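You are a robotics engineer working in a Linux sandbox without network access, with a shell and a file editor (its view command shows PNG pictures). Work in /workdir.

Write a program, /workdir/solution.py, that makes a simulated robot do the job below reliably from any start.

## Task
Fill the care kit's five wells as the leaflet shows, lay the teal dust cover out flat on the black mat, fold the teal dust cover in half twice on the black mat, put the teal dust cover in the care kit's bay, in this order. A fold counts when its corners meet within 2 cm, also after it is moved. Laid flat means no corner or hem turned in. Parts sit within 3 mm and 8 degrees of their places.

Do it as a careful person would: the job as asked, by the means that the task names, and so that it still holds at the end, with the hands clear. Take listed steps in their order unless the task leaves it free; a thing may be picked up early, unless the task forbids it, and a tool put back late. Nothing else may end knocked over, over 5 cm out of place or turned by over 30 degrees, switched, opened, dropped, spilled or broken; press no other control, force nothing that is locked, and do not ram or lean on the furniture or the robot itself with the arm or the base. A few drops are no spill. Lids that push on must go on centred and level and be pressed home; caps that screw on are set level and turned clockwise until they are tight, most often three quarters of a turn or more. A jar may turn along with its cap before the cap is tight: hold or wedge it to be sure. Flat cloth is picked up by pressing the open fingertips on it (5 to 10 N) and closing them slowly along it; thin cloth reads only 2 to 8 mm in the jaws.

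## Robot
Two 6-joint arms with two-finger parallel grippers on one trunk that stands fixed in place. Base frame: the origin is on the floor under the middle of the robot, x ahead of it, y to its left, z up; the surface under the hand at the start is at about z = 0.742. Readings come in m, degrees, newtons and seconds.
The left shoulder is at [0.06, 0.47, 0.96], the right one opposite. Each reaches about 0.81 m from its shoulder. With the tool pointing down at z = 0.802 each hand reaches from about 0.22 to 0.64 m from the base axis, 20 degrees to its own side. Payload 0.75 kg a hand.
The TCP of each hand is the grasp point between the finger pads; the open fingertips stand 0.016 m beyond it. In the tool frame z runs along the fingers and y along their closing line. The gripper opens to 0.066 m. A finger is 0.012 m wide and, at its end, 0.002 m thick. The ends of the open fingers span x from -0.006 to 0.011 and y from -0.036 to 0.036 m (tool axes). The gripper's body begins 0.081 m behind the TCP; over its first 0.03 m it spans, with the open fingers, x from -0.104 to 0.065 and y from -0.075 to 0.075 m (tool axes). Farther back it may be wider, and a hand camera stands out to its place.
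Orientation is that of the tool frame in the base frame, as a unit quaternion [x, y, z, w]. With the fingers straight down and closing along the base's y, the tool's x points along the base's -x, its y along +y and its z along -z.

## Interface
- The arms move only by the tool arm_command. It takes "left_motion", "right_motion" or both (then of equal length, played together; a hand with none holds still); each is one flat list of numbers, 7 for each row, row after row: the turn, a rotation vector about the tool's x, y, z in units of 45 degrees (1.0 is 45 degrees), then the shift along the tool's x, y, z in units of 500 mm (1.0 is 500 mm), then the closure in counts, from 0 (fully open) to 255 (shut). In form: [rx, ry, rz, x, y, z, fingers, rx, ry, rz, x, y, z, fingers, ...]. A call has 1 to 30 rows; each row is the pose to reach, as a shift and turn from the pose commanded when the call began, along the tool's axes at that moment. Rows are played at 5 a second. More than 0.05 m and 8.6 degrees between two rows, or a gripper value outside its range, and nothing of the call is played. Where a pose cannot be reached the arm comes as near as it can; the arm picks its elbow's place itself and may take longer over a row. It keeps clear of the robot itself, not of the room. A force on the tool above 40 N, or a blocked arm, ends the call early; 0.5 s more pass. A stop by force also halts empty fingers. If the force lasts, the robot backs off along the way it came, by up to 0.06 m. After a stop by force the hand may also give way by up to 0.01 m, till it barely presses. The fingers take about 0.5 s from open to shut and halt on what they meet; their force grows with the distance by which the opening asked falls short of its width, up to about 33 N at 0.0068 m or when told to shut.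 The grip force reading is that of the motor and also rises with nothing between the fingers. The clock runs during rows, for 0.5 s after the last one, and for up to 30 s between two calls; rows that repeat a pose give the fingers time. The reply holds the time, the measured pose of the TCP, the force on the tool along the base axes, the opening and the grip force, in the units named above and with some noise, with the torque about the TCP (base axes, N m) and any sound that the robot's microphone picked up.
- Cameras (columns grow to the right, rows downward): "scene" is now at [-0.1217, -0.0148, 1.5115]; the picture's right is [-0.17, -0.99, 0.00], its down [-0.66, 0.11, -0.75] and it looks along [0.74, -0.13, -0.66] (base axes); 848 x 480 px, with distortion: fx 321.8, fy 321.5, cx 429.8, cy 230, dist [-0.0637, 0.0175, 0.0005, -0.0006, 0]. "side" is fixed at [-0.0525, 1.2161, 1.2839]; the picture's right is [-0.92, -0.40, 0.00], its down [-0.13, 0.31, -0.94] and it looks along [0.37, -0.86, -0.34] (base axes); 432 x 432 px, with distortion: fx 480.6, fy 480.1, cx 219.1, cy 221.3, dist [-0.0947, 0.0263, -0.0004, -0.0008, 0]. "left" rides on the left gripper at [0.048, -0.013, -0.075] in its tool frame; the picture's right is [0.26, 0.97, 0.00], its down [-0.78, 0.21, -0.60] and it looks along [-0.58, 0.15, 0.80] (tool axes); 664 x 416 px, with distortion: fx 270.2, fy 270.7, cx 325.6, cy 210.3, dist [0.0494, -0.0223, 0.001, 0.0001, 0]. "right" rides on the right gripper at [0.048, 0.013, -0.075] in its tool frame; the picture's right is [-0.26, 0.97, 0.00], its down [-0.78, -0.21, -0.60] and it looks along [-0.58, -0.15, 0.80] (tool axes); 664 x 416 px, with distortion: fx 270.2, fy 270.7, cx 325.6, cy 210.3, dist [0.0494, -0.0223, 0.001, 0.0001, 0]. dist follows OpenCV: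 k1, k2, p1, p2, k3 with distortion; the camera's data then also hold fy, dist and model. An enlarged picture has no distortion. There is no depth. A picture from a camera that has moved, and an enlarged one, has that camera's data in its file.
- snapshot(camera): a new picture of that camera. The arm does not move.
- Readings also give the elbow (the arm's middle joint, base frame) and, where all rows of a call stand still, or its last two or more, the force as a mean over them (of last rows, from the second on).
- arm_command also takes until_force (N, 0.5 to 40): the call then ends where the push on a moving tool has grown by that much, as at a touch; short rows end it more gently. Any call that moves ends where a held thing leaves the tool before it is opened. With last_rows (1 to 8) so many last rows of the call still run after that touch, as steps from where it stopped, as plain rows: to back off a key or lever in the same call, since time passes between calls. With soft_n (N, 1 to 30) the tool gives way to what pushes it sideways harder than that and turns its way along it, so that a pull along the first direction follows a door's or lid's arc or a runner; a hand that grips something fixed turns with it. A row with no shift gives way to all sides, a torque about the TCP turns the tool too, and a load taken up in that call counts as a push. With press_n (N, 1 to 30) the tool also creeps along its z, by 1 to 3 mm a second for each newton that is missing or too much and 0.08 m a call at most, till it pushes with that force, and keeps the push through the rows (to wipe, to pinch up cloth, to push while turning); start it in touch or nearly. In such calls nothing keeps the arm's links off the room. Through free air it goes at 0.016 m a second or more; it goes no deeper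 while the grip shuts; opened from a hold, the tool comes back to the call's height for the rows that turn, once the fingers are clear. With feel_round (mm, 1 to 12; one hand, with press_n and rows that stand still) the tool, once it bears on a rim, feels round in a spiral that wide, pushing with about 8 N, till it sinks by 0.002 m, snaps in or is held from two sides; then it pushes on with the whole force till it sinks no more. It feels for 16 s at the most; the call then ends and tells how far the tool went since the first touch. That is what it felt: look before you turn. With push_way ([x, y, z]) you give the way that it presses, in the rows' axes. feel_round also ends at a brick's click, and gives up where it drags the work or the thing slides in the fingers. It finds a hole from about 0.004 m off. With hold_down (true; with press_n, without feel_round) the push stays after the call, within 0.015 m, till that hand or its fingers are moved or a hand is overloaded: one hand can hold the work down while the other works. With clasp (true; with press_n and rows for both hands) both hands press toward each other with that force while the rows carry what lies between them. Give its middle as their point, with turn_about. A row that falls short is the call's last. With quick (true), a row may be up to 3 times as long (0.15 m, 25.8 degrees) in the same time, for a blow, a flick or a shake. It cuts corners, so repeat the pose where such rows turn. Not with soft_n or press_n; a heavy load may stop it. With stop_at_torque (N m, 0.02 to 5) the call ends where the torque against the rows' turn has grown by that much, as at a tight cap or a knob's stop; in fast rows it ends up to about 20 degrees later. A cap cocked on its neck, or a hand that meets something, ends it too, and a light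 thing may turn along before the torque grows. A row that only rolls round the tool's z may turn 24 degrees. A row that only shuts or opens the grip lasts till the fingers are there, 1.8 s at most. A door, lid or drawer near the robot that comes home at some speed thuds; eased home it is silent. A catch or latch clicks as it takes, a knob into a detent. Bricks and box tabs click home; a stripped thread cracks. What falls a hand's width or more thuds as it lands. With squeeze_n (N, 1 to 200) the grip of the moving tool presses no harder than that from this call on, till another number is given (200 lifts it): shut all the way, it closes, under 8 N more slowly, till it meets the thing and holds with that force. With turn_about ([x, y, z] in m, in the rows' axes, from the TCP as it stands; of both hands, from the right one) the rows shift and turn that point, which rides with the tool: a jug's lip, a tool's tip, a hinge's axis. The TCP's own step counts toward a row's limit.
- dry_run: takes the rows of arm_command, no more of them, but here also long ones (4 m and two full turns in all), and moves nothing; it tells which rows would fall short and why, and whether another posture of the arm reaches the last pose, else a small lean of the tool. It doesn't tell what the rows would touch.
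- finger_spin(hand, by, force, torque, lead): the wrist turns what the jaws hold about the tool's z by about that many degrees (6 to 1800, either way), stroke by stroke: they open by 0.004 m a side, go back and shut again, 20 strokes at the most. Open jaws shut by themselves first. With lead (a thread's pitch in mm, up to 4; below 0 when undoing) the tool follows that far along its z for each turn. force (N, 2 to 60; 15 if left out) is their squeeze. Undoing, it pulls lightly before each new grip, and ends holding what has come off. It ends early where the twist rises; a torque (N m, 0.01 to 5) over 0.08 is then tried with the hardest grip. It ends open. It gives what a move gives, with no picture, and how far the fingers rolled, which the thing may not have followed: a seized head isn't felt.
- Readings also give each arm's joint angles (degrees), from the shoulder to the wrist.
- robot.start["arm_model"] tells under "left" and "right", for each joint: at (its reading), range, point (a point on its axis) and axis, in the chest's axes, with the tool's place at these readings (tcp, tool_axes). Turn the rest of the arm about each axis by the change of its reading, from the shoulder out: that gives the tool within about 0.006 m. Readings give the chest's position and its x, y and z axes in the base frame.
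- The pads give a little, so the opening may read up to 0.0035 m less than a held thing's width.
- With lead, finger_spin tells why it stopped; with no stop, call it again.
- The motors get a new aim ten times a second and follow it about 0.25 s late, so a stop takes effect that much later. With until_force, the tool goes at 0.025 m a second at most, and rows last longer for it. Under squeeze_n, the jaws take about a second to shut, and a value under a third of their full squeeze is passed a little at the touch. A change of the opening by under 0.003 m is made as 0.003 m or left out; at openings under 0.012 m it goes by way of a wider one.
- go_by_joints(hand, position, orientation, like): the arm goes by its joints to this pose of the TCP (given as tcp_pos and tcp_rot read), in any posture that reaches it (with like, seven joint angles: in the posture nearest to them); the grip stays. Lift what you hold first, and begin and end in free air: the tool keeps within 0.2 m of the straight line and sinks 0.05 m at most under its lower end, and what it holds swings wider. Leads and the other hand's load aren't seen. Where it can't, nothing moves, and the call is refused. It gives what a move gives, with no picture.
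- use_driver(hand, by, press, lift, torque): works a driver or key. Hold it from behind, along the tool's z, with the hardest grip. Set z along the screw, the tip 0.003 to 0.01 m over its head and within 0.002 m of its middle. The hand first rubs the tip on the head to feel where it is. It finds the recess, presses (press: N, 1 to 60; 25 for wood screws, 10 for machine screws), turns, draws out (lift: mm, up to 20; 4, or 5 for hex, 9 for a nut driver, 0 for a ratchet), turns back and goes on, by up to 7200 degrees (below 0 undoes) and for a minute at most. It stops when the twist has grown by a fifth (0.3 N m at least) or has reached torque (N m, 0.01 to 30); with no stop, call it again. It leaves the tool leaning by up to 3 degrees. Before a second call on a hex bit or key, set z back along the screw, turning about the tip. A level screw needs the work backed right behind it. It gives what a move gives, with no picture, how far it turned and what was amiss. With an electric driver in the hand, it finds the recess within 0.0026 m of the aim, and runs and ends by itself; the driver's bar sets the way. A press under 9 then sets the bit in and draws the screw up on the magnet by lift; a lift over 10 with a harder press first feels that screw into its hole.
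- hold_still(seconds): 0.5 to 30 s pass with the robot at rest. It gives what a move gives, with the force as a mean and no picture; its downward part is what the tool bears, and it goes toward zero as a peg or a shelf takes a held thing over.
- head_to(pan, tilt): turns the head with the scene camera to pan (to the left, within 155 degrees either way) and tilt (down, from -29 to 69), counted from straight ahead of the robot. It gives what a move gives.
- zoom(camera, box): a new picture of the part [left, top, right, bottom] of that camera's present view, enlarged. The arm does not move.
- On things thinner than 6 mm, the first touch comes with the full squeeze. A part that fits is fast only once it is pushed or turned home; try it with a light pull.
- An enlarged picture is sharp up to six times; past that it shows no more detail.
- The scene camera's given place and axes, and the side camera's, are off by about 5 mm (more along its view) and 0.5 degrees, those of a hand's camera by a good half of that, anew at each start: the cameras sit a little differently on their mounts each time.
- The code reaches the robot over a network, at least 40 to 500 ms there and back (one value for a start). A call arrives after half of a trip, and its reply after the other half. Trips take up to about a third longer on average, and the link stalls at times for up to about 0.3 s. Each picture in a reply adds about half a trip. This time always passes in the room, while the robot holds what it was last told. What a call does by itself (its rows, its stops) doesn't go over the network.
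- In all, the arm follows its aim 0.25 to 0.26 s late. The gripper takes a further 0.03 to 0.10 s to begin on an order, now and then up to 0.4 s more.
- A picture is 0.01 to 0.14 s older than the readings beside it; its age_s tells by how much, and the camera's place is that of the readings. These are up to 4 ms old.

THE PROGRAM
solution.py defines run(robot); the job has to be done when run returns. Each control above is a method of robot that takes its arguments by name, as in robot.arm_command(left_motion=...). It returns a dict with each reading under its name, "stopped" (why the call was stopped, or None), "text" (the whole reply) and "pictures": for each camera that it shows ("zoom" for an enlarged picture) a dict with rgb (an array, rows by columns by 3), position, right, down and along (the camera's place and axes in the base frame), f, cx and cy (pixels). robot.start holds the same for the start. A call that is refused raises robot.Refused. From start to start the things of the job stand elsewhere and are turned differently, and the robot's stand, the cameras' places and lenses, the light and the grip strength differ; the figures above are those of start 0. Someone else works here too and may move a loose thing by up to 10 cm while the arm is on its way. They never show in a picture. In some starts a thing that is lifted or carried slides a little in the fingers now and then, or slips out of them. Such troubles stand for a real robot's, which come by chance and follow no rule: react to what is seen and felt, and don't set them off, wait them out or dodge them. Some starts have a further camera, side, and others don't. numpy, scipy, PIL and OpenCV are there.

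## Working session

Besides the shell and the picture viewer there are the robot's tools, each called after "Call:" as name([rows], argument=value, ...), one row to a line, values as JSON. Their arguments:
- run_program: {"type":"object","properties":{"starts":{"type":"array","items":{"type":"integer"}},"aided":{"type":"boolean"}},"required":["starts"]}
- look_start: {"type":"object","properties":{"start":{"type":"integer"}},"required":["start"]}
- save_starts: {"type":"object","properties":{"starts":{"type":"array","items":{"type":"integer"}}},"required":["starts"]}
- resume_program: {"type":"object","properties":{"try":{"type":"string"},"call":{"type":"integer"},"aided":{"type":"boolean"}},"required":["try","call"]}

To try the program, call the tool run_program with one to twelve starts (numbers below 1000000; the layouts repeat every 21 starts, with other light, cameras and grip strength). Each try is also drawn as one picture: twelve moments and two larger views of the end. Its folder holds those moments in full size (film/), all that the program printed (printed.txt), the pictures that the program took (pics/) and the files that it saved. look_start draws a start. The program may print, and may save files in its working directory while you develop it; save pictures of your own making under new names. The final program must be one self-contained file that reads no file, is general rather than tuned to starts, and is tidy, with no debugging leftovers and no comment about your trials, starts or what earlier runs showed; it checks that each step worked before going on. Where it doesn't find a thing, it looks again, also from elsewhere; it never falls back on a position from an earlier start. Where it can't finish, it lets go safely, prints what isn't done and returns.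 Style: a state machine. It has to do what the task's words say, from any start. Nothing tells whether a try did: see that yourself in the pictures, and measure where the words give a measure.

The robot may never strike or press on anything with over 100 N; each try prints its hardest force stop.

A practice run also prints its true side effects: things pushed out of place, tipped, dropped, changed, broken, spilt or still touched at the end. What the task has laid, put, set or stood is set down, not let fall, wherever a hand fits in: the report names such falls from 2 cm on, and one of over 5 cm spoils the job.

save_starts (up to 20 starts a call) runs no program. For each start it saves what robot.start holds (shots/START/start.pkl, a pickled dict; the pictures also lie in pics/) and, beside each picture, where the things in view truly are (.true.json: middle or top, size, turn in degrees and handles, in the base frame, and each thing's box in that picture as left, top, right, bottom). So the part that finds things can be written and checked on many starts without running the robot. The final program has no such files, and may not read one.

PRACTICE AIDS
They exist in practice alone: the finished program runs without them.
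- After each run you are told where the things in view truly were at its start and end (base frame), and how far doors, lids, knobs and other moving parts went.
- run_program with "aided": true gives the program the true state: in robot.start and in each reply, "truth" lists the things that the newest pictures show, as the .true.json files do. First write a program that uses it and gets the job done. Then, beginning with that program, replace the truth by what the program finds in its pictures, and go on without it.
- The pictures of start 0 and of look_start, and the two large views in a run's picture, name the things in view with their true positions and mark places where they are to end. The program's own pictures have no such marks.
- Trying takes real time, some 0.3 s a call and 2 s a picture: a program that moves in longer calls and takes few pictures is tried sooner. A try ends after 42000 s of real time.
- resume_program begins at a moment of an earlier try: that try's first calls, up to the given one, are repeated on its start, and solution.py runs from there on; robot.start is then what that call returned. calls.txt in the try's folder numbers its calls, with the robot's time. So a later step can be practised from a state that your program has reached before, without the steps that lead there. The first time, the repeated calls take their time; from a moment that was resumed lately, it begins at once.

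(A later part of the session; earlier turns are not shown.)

View /workdir/pics/a.png

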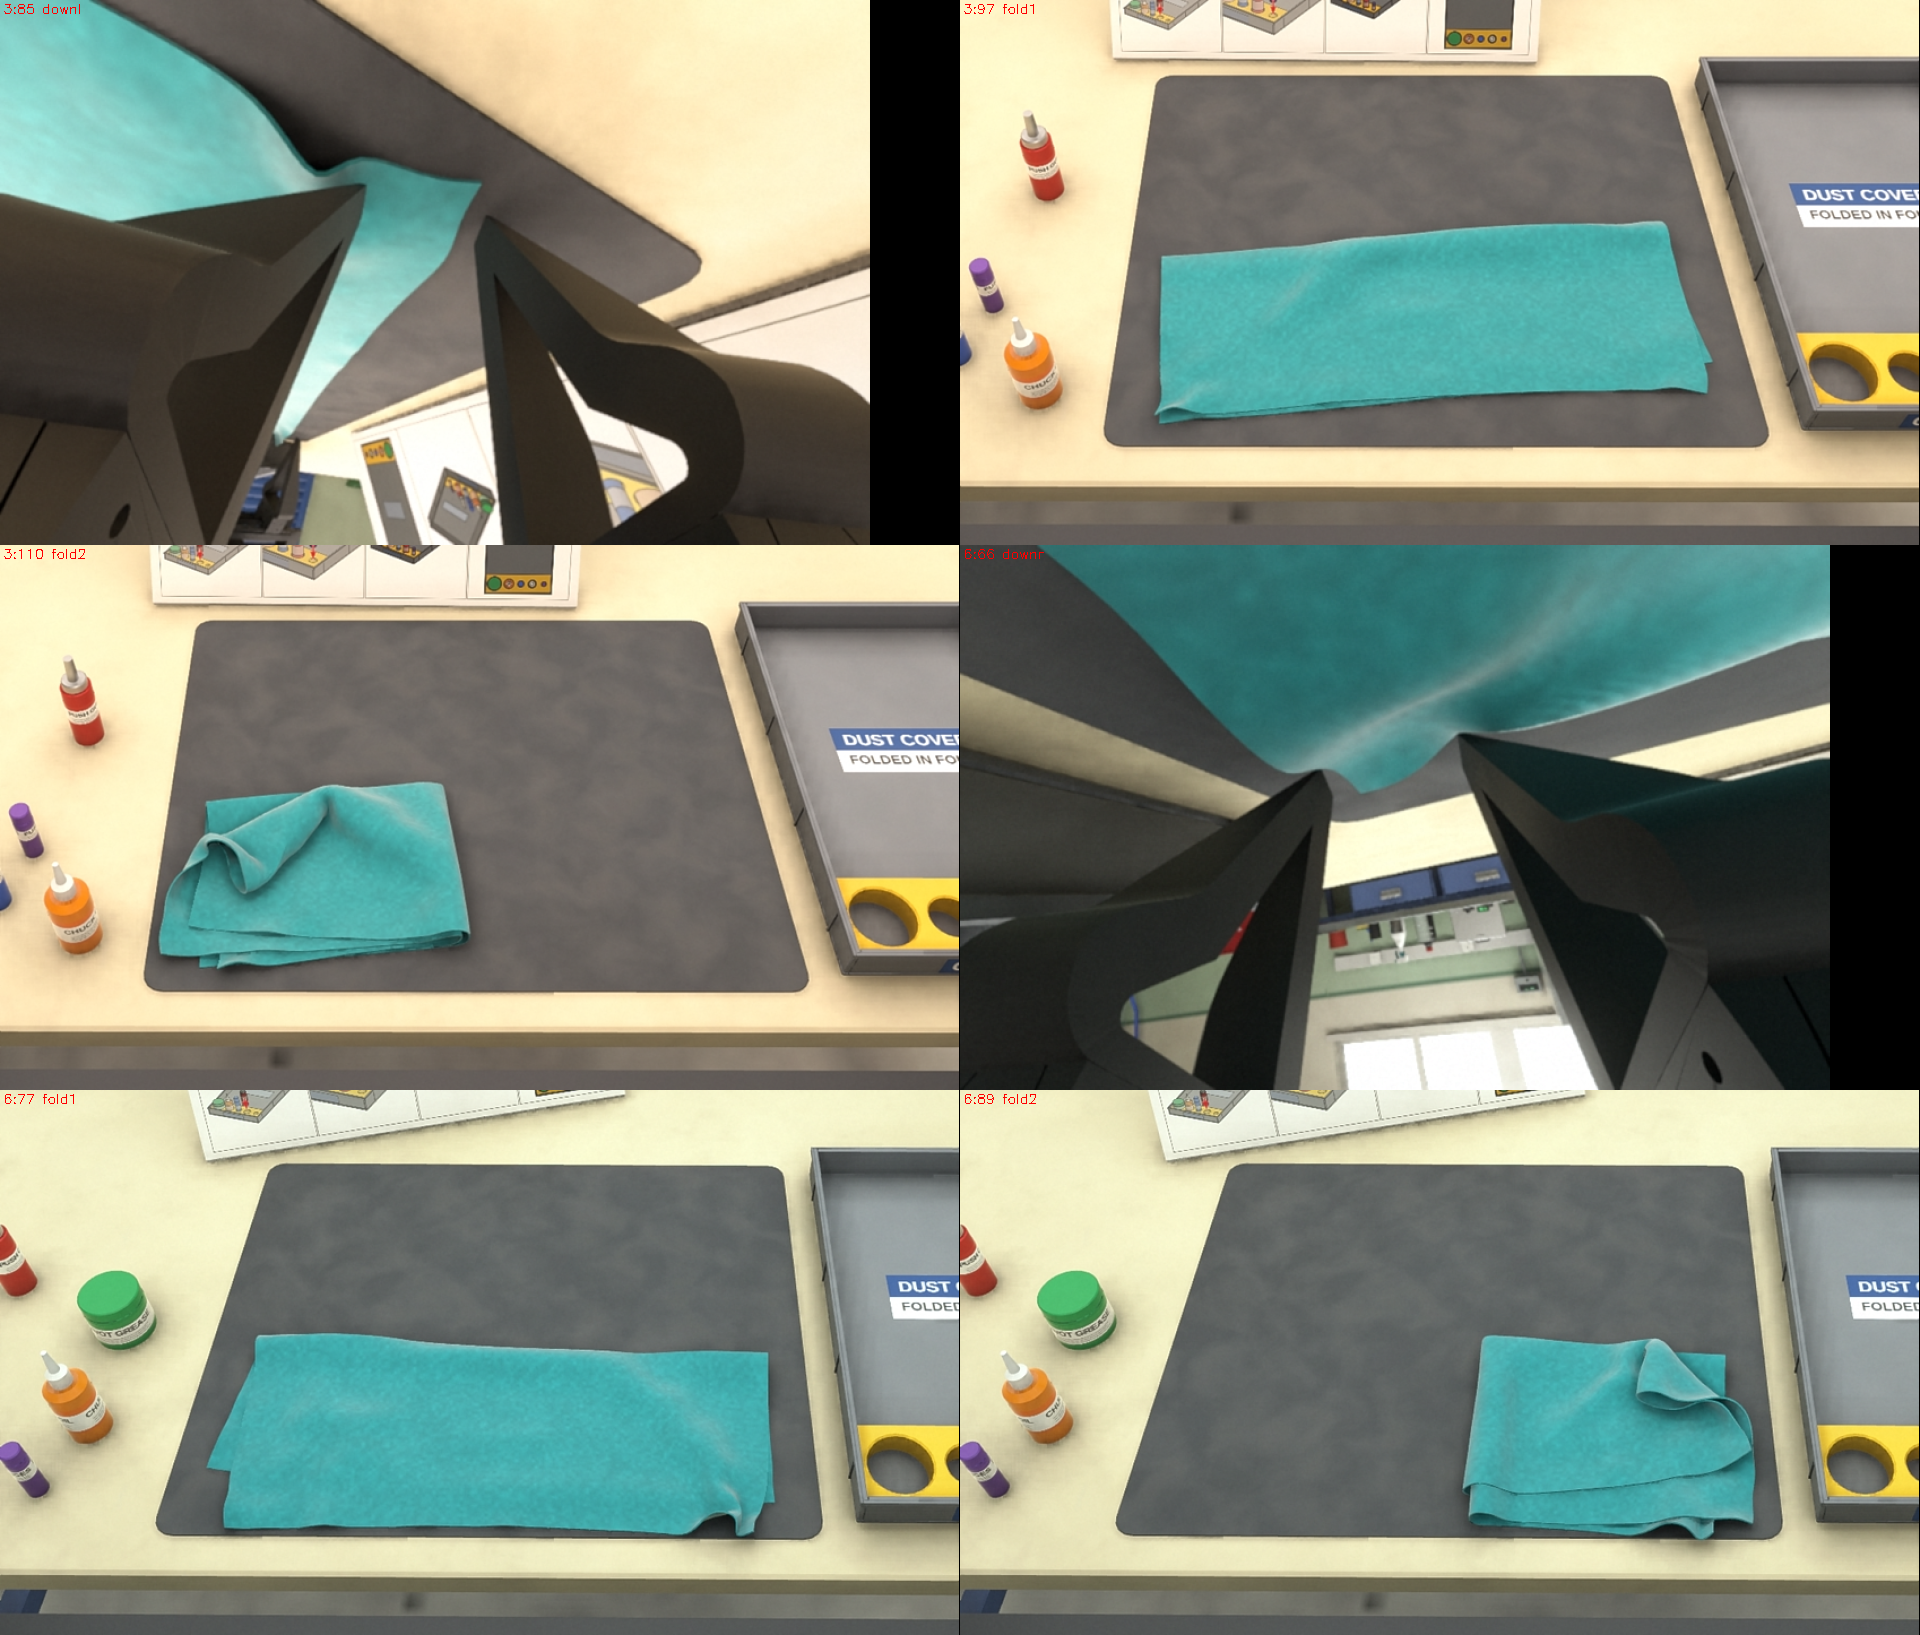

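```bash
cd /workdir/runs; for s in 2 12 0 5; do echo "=== $s"; grep -v '^  \(down\|shut\|lift\)' 012_start$s/out.txt | grep -v '^SEE tail' | sed 's/np.float64//g; s/Tip(point=array//; s/inward=array//' | cut -c1-190; done | head -230
```

```text
=== 2
{'style': 'perp', 'closing': 'rows', 'force': 4.0}
== STATE inspect 7 t 7
SEE inspect 8 open 0.21 top 0.813 [[0.524, -0.077, 0.743], [0.592, -0.155, 0.743], [0.504, -0.099, 0.806], [0.324, -0.089, 0.743]] sides [0.103 0.122 0.191 0.2  ] diag [0.07  0.276] area 0.0
flat? 0.239 [-0.031 -0.346 -0.016 -0.347] [0.157 0.09 ]
hems []
== STATE pick_up 8 t 7
  PINCH left cost 0.82 [ 0.3385 -0.0858] w 0.040 floor 0.7442 az -30
   [stopped] 13 stopped in row 4 (left hand): the held thing left the tool; the commanded pose is now the measured one
a pinch missed the dust cover
== STATE inspect 17 t 33
SEE inspect 21 open 0.22 top 0.814 [[0.524, -0.077, 0.743], [0.592, -0.155, 0.743], [0.497, -0.1, 0.808], [0.322, -0.081, 0.743]] sides [0.103 0.128 0.188 0.202] diag [0.074 0.28 ] area 0.03
flat? 0.249 [-0.029 -0.346 -0.02  -0.336] [0.158 0.098]
hems []
== STATE pick_up 21 t 42
  PINCH left cost 0.76 [ 0.3295 -0.0905] w 0.064 floor 0.7437 az -36
== STATE trail 27 t 57
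== STATE take_tail 30 t 69
tail ([ 0.4606, -0.1473]), ([0.8291, 0.5591]), angle=(103.98486734511347), clutter=0.2630438506603241) reach 0.45903146150943847
  PINCH right cost 0.00 [ 0.4795 -0.1467] w 0.040 floor 0.7425 az 34
== STATE lay_diagonal 37 t 85
== STATE inspect 42 t 101
SEE inspect 44 open 0.56 top 0.774 [[0.337, -0.251, 0.743], [0.566, -0.401, 0.762], [0.345, -0.078, 0.743], [0.591, 0.091, 0.746]] sides [0.274 0.392 0.298 0.426] diag [0.173 0.493] area 0.0
flat? 0.652 [-0.004  0.067  0.011 -0.244] [0.141 0.258]
hems [(0.87), (1.83)]
  PINCH left cost 0.66 [ 0.3523 -0.0849] w 0.032 floor 0.7442 az -52
  PINCH right cost 0.56 [ 0.5901 -0.3946] w 0.052 floor 0.7420 az -52
   [stopped] 50 stopped in row 4 (left hand): the held thing left the tool; the commanded pose is now the measured one
== STATE lay_flat 53 t 128
HUNG open 0.26 top 1.092 [[0.2, -0.294, 0.803], [0.265, -0.334, 1.088], [0.266, -0.189, 0.741], [0.537, -0.159, 0.747]] sides [0.295 0.376 0.273 0.367] diag [0.139 0.47 ] [0.001, 0.0015]
SLIP the load slipped out of the fingers
== STATE recover 57 t 142
== STATE trail 62 t 154
== STATE take_tail 66 t 170
tail ([ 0.28  , -0.0575]), ([ 0.4039, -0.9148]), angle=(81.871443031363), clutter=0.08276809751987457) reach 0.4818095626487467
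  PINCH left cost 0.16 [ 0.288 -0.078] w 0.060 floor 0.7429 az -66
== STATE lay_diagonal 73 t 188
== STATE inspect 78 t 203
SEE inspect 82 open 0.56 top 0.773 [[0.327, -0.244, 0.743], [0.555, -0.42, 0.762], [0.343, -0.075, 0.743], [0.606, 0.081, 0.75]] sides [0.289 0.405 0.306 0.428] diag [0.17  0.504] area 0.082
flat? 0.656 [ 0.009  0.082  0.018 -0.248] [0.153 0.253]
hems [(0.83), (2.02)]
  PINCH left cost 0.65 [ 0.3506 -0.0807] w 0.032 floor 0.7442 az -55
  PINCH right cost 0.63 [ 0.5736 -0.4064] w 0.045 floor 0.7420 az -57
== STATE lay_flat 90 t 231
HUNG open 0.18 top 1.089 [[0.261, -0.374, 0.778], [0.269, -0.347, 1.089], [0.271, 0.053, 1.073], [0.282, 0.057, 0.756]] sides [0.312 0.4   0.317 0.432] diag [0.519 0.524] [0.0018, 0.0015]
== STATE inspect 96 t 248
SEE inspect 99 open 0.94 top 0.768 [[0.309, -0.38, 0.743], [0.622, -0.344, 0.75], [0.613, 0.055, 0.743], [0.301, 0.058, 0.748]] sides [0.315 0.399 0.312 0.438] diag [0.531 0.514] area 0.1293
flat? 1.026 [ 0.01  -0.019  0.019  0.016] [0.178 0.236]
the dust cover lies flat
== STATE fold_once 99 t 257
  PINCH left cost 4.13 [0.6021 0.0461] w 0.032 floor 0.7457 az -68
  PINCH right cost 1.09 [ 0.6151 -0.3353] w 0.032 floor 0.7425 az -268
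a pinch missed the dust cover
== STATE inspect 110 t 278
SEE inspect 113 open 0.94 top 0.769 [[0.312, -0.38, 0.743], [0.625, -0.343, 0.747], [0.613, 0.055, 0.743], [0.301, 0.058, 0.748]] sides [0.315 0.398 0.312 0.438] diag [0.529 0.516] area 0.12
flat? 1.029 [ 0.009 -0.021  0.018  0.016] [0.178 0.236]
hems [(0.43), (0.49)]
  PINCH left cost 0.13 [0.3013 0.0438] w 0.032 floor 0.7425 az -89
  PINCH right cost 0.75 [ 0.3132 -0.3642] w 0.032 floor 0.7425 az -269
   [stopped] 119 stopped in row 3 (right hand): the held thing left the tool; the commanded pose is now the measured one
a pinch missed the dust cover
== STATE inspect 125 t 312
SEE inspect 131 open 0.97 top 0.766 [[0.305, -0.373, 0.743], [0.62, -0.348, 0.747], [0.603, 0.064, 0.743], [0.298, 0.057, 0.761]] sides [0.316 0.412 0.306 0.43 ] diag [0.529 0.518] area 0.13
flat? 1.048 [-0.001 -0.006  0.017  0.009] [0.177 0.241]
the dust cover lies flat
== STATE fold_once 131 t 322
  PINCH left cost 3.37 [0.5916 0.0547] w 0.032 floor 0.7453 az -67
  PINCH right cost 0.98 [ 0.6104 -0.3374] w 0.032 floor 0.7425 az -267
   [stopped] 138 stopped in row 5 (right hand): the held thing left the tool; the commanded pose is now the measured one
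a pinch missed the dust cover
== STATE inspect 143 t 349
SEE inspect 149 open 0.97 top 0.767 [[0.307, -0.374, 0.743], [0.621, -0.348, 0.747], [0.603, 0.064, 0.743], [0.298, 0.057, 0.761]] sides [0.315 0.412 0.306 0.431] diag [0.529 0.518] area 0.1
flat? 1.047 [ 0.001 -0.008  0.017  0.007] [0.179 0.241]
the dust cover lies flat
== STATE fold_once 149 t 361
  PINCH left cost 3.32 [0.5914 0.0549] w 0.032 floor 0.7453 az -67
  PINCH right cost 0.99 [ 0.6116 -0.3362] w 0.032 floor 0.7425 az -267
   [stopped] 156 stopped in row 4 (right hand): the held thing left the tool; the commanded pose is now the measured one
a pinch missed the dust cover
== STATE inspect 161 t 388
SEE inspect 167 open 0.97 top 0.767 [[0.308, -0.374, 0.743], [0.622, -0.347, 0.747], [0.603, 0.064, 0.743], [0.297, 0.057, 0.761]] sides [0.315 0.411 0.307 0.432] diag [0.528 0.519] area 0.1
flat? 1.047 [ 0.    -0.008  0.017  0.008] [0.178 0.241]
the dust cover lies flat
== STATE fold_once 167 t 399
  PINCH left cost 3.31 [0.5914 0.0549] w 0.032 floor 0.7453 az -66
  PINCH right cost 0.99 [ 0.6117 -0.3361] w 0.032 floor 0.7425 az -266
a pinch missed the dust cover
== STATE inspect 179 t 426
SEE inspect 182 open 0.96 top 0.762 [[0.335, -0.385, 0.743], [0.638, -0.346, 0.743], [0.603, 0.064, 0.743], [0.294, 0.043, 0.761]] sides [0.305 0.411 0.31  0.43 ] diag [0.523 0.52 ] area 0.1
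flat? 1.039 [-0.004 -0.002  0.004  0.015] [0.174 0.242]
the dust cover lies flat
== END fold_once 182 434.1
2886.5867009162903
=== 12
{'style': 'perp', 'closing': 'shift', 'force': 4.0}
== STATE inspect 7 t 8
SEE inspect 8 open 0.20 top 0.815 [[0.509, -0.081, 0.743], [0.598, -0.139, 0.743], [0.477, -0.097, 0.805], [0.331, -0.162, 0.743]] sides [0.106 0.142 0.171 0.196] diag [0.072 0.268] area 0.0
flat? 0.215 [-0.045 -0.339 -0.046 -0.337] [0.149 0.15 ]
hems []
== STATE pick_up 8 t 8
  PINCH right cost 0.58 [ 0.3399 -0.1811] w 0.040 floor 0.7425 az -14
== STATE trail 14 t 31
   [stopped] 15 stopped in row 16 (right hand): the held thing left the tool; the commanded pose is now the measured one
SLIP the load slipped out of the fingers
== STATE recover 15 t 36
== STATE inspect 17 t 40
SEE inspect 21 open 0.26 top 0.801 [[0.473, -0.036, 0.743], [0.572, -0.149, 0.743], [0.363, 0.068, 0.751], [0.383, 0.113, 0.743]] sides [0.15  0.301 0.05  0.174] diag [0.152 0.323] area 0.03
flat? 0.255 [-0.137 -0.103 -0.265 -0.176] [0.161 0.191]
hems []
== STATE pick_up 21 t 47
  PINCH right cost 1.30 [ 0.5536 -0.144 ] w 0.048 floor 0.7429 az -25
== STATE trail 27 t 66
== STATE take_tail 30 t 80
tail ([ 0.3444, -0.0213]), ([ 0.2673, -0.9636]), angle=(72.51775470628905), clutter=0.04601427540183067) reach 0.40999561395336676
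  PINCH left cost 0.17 [ 0.3496 -0.0403] w 0.058 floor 0.7429 az -67
== STATE trail 42 t 112
== STATE take_tail 45 t 124
tail ([ 0.419, -0.124]), ([0.6412, 0.7673]), angle=(136.61773802125765), clutter=0.09355835616588593) reach 0.44066770212849155
  PINCH right cost 0.92 [ 0.4273 -0.1153] w 0.040 floor 0.7425 az -29
== STATE trail 57 t 150
== STATE take_tail 60 t 163
tail ([ 0.3534, -0.0205]), ([ 0.2661, -0.9639]), angle=(105.1680054225607), clutter=0.0321272537112236) reach 0.4074559580904777
  PINCH left cost 0.16 [ 0.3487 -0.0444] w 0.064 floor 0.7429 az -66
== STATE trail 72 t 195
== STATE take_tail 75 t 207
tail ([ 0.4824, -0.0927]), ([0.2116, 0.9774]), angle=(144.22852485398758), clutter=0.1314266324043274) reach 0.4077623002685361
  PINCH right cost 0.55 [ 0.4856 -0.0811] w 0.040 floor 0.7434 az -2
== STATE trail 87 t 232
== STATE take_tail 90 t 245
tail ([0.4319, 0.0241]), ([ 0.3823, -0.924 ]), angle=(148.0192032220038), clutter=0.03803667426109314) reach 0.42077682893362145
  PINCH right cost 0.68 [0.4391 0.0197] w 0.040 floor 0.7442 az 67
== STATE trail 102 t 270
== STATE take_tail 105 t 282
tail ([0.4116, 0.0082]), ([ 0.9247, -0.3808]), angle=(119.27009711427354), clutter=0.4648498296737671) reach 0.4133004963065865
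  PINCH left cost 0.29 [0.4331 0.0181] w 0.040 floor 0.7434 az -23
== STATE trail 117 t 312
== STATE take_tail 120 t 324
tail ([ 0.5164, -0.1033]), ([-0.3586,  0.9335]), angle=(106.9362292555164), clutter=0.036677196621894836) reach 0.41364608790454865
  PINCH right cost 1.46 [ 0.5195 -0.0868] w 0.040 floor 0.7442 az -260
== STATE trail 133 t 358
== STATE take_tail 136 t 371
tail ([0.4429, 0.0944]), ([ 0.0365, -0.9993]), angle=(109.11852811089184), clutter=0.10038904845714569) reach 0.47992982304492987
  PINCH left cost 0.28 [0.4565 0.0788] w 0.040 floor 0.7425 az -88
   [stopped] 141 stopped in row 10 (left hand): the held thing left the tool; the commanded pose is now the measured one
== STATE lay_diagonal 144 t 388
== STATE inspect 149 t 403
SEE inspect 153 open 0.57 top 0.774 [[0.338, 0.011, 0.758], [0.576, 0.202, 0.742], [0.332, -0.127, 0.743], [0.583, -0.306, 0.756]] sides [0.306 0.41  0.309 0.401] diag [0.139 0.508] area 0.0
flat? 0.652 [-0.016  0.086  0.016 -0.264] [0.146 0.276]
hems [(0.79), (1.09)]
  PINCH left cost 0.38 [0.3547 0.0122] w 0.040 floor 0.7425 az -101
  PINCH right cost 0.80 [ 0.5847 -0.2964] w 0.060 floor 0.7420 az -53
   [stopped] 158 stopped in row 13 (left hand): the held thing left the tool; the commanded pose is now the measured one
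== STATE lay_flat 162 t 428
HUNG open 0.14 top 1.083 [[0.268, 0.135, 1.079], [0.268, 0.192, 0.814], [0.28, -0.229, 0.772], [0.273, -0.26, 1.081]] sides [0.271 0.423 0.311 0.395] diag [0.476 0.525] [0.002, 0.0013]
== END inspect 168 445.4
3442.5346007347107
=== 0
{'style': 'perp', 'closing': 'rows', 'force': 4.0}
== STATE inspect 7 t 7
SEE inspect 8 open 0.18 top 0.813 [[0.529, 0.1, 0.743], [0.612, 0.043, 0.744], [0.464, 0.088, 0.779], [0.361, 0.024, 0.743]] sides [0.101 0.159 0.126 0.184] diag [0.075 0.252] area 0.0257
flat? 0.204 [-0.1   -0.293 -0.05  -0.337] [0.159 0.166]
hems []
== STATE pick_up 8 t 7
  PINCH left cost 0.22 [0.3728 0.0107] w 0.040 floor 0.7425 az -17
a pinch missed the dust cover
== STATE inspect 16 t 23
SEE inspect 18 open 0.19 top 0.813 [[0.529, 0.1, 0.743], [0.611, 0.039, 0.743], [0.4, 0.038, 0.759], [0.361, 0.023, 0.743]] sides [0.102 0.212 0.045 0.185] diag [0.144 0.251] area 0.0264
flat? 0.209 [-0.026 -0.379 -0.054 -0.328] [0.154 0.174]
hems []
== STATE pick_up 18 t 29
  PINCH right cost 1.29 [ 0.5048 -0.0021] w 0.040 floor 0.7442 az 51
a pinch missed the dust cover
== STATE inspect 26 t 44
SEE inspect 28 open 0.19 top 0.813 [[0.529, 0.1, 0.743], [0.61, 0.038, 0.743], [0.401, 0.025, 0.768], [0.361, 0.023, 0.743]] sides [0.102 0.211 0.047 0.185] diag [0.15  0.249] area 0.027
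flat? 0.215 [-0.098 -0.302 -0.058 -0.326] [0.151 0.176]
hems []
== STATE pick_up 28 t 49
  PINCH left cost 0.22 [0.3728 0.0103] w 0.040 floor 0.7425 az -17
== STATE trail 34 t 65
   [stopped] 35 stopped in row 10 (left hand): the held thing left the tool; the commanded pose is now the measured one
SLIP the load slipped out of the fingers
== STATE recover 35 t 69
== STATE inspect 37 t 71
SEE inspect 41 open 0.26 top 0.814 [[0.528, 0.101, 0.743], [0.591, 0.008, 0.743], [0.333, -0.144, 0.743], [0.328, -0.049, 0.743]] sides [0.112 0.299 0.095 0.25 ] diag [0.313 0.269] area 0.03
flat? 0.288 [-0.04  -0.295  0.032 -0.351] [0.159 0.263]
hems [(2.38), (2.47)]
== STATE pick_up 41 t 78
  PINCH left cost 1.88 [0.5704 0.0198] w 0.040 floor 0.7453 az -54
a pinch missed the dust cover
== STATE inspect 49 t 98
SEE inspect 51 open 0.27 top 0.814 [[0.528, 0.101, 0.743], [0.585, 0.001, 0.744], [0.333, -0.144, 0.743], [0.328, -0.049, 0.743]] sides [0.115 0.291 0.095 0.25 ] diag [0.313 0.262] area 0.03
flat? 0.285 [-0.04  -0.307  0.038 -0.351] [0.159 0.263]
hems [(2.27), (2.54)]
== STATE pick_up 51 t 104
  PINCH right cost 0.84 [ 0.395  -0.1253] w 0.062 floor 0.7429 az -262
== STATE trail 57 t 121
== STATE take_tail 60 t 133
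tail ([0.4883, 0.0079]), ([ 0.5293, -0.8484]), angle=(97.43270068386366), clutter=0.08701658248901367) reach 0.33472779133494696
  PINCH left cost 1.28 [ 0.506  -0.0007] w 0.040 floor 0.7448 az -60
== STATE trail 72 t 157
== STATE take_tail 75 t 167
tail ([ 0.4608, -0.0594]), ([0.4041, 0.9147]), angle=(101.55948145022242), clutter=0.055489469319581985) reach 0.4843990886906456
  PINCH right cost 0.22 [ 0.4664 -0.0443] w 0.064 floor 0.7429 az 66
== STATE lay_diagonal 82 t 184
== STATE inspect 87 t 198
SEE inspect 89 open 0.56 top 0.774 [[0.578, 0.406, 0.747], [0.316, 0.233, 0.743], [0.58, -0.104, 0.752], [0.333, 0.076, 0.753]] sides [0.314 0.428 0.306 0.411] diag [0.51  0.158] area 0.0768
flat? 0.609 [ 0.022  0.085 -0.007 -0.245] [0.163 0.282]
hems [(1.1), (2.14)]
  PINCH left cost 0.01 [0.3286 0.2292] w 0.032 floor 0.7425 az -51
  PINCH right cost 6.18 [ 0.5876 -0.0793] w 0.040 floor 0.7448 az 72
   [stopped] 95 stopped in row 4 (left hand): the held thing left the tool; the commanded pose is now the measured one
a pinch missed the dust cover
== STATE inspect 101 t 225
SEE inspect 107 open 0.56 top 0.774 [[0.575, 0.406, 0.748], [0.319, 0.226, 0.743], [0.585, -0.11, 0.757], [0.342, 0.068, 0.753]] sides [0.313 0.429 0.301 0.411] diag [0.516 0.16 ] area 0.077
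flat? 0.617 [ 0.021  0.093  0.002 -0.253] [0.159 0.283]
hems [(1.07), (2.31)]
  PINCH left cost 0.01 [0.3317 0.2229] w 0.032 floor 0.7425 az -50
  PINCH right cost 6.92 [ 0.5945 -0.0856] w 0.040 floor 0.7448 az 76
   [stopped] 113 stopped in row 4 (left hand): the held thing left the tool; the commanded pose is now the measured one
a pinch missed the dust cover
== STATE inspect 119 t 256
SEE inspect 125 open 0.56 top 0.773 [[0.566, 0.407, 0.746], [0.321, 0.215, 0.743], [0.594, -0.11, 0.756], [0.35, 0.06, 0.752]] sides [0.311 0.425 0.297 0.409] diag [0.518 0.158] area 0.0783
flat? 0.622 [ 0.018  0.094  0.003 -0.258] [0.159 0.284]
hems [(1.14), (2.32)]
  PINCH left cost 0.01 [0.3328 0.2128] w 0.032 floor 0.7425 az -48
  PINCH right cost 8.61 [ 0.6048 -0.0862] w 0.040 floor 0.7448 az 64
   [stopped] 131 stopped in row 4 (left hand): the held thing left the tool; the commanded pose is now the measured one
a pinch missed the dust cover
== STATE inspect 137 t 287
SEE inspect 143 open 0.56 top 0.772 [[0.56, 0.407, 0.745], [0.324, 0.202, 0.743], [0.613, -0.11, 0.753], [0.355, 0.054, 0.752]] sides [0.313 0.425 0.306 0.408] diag [0.52  0.151] area 0.0789
```

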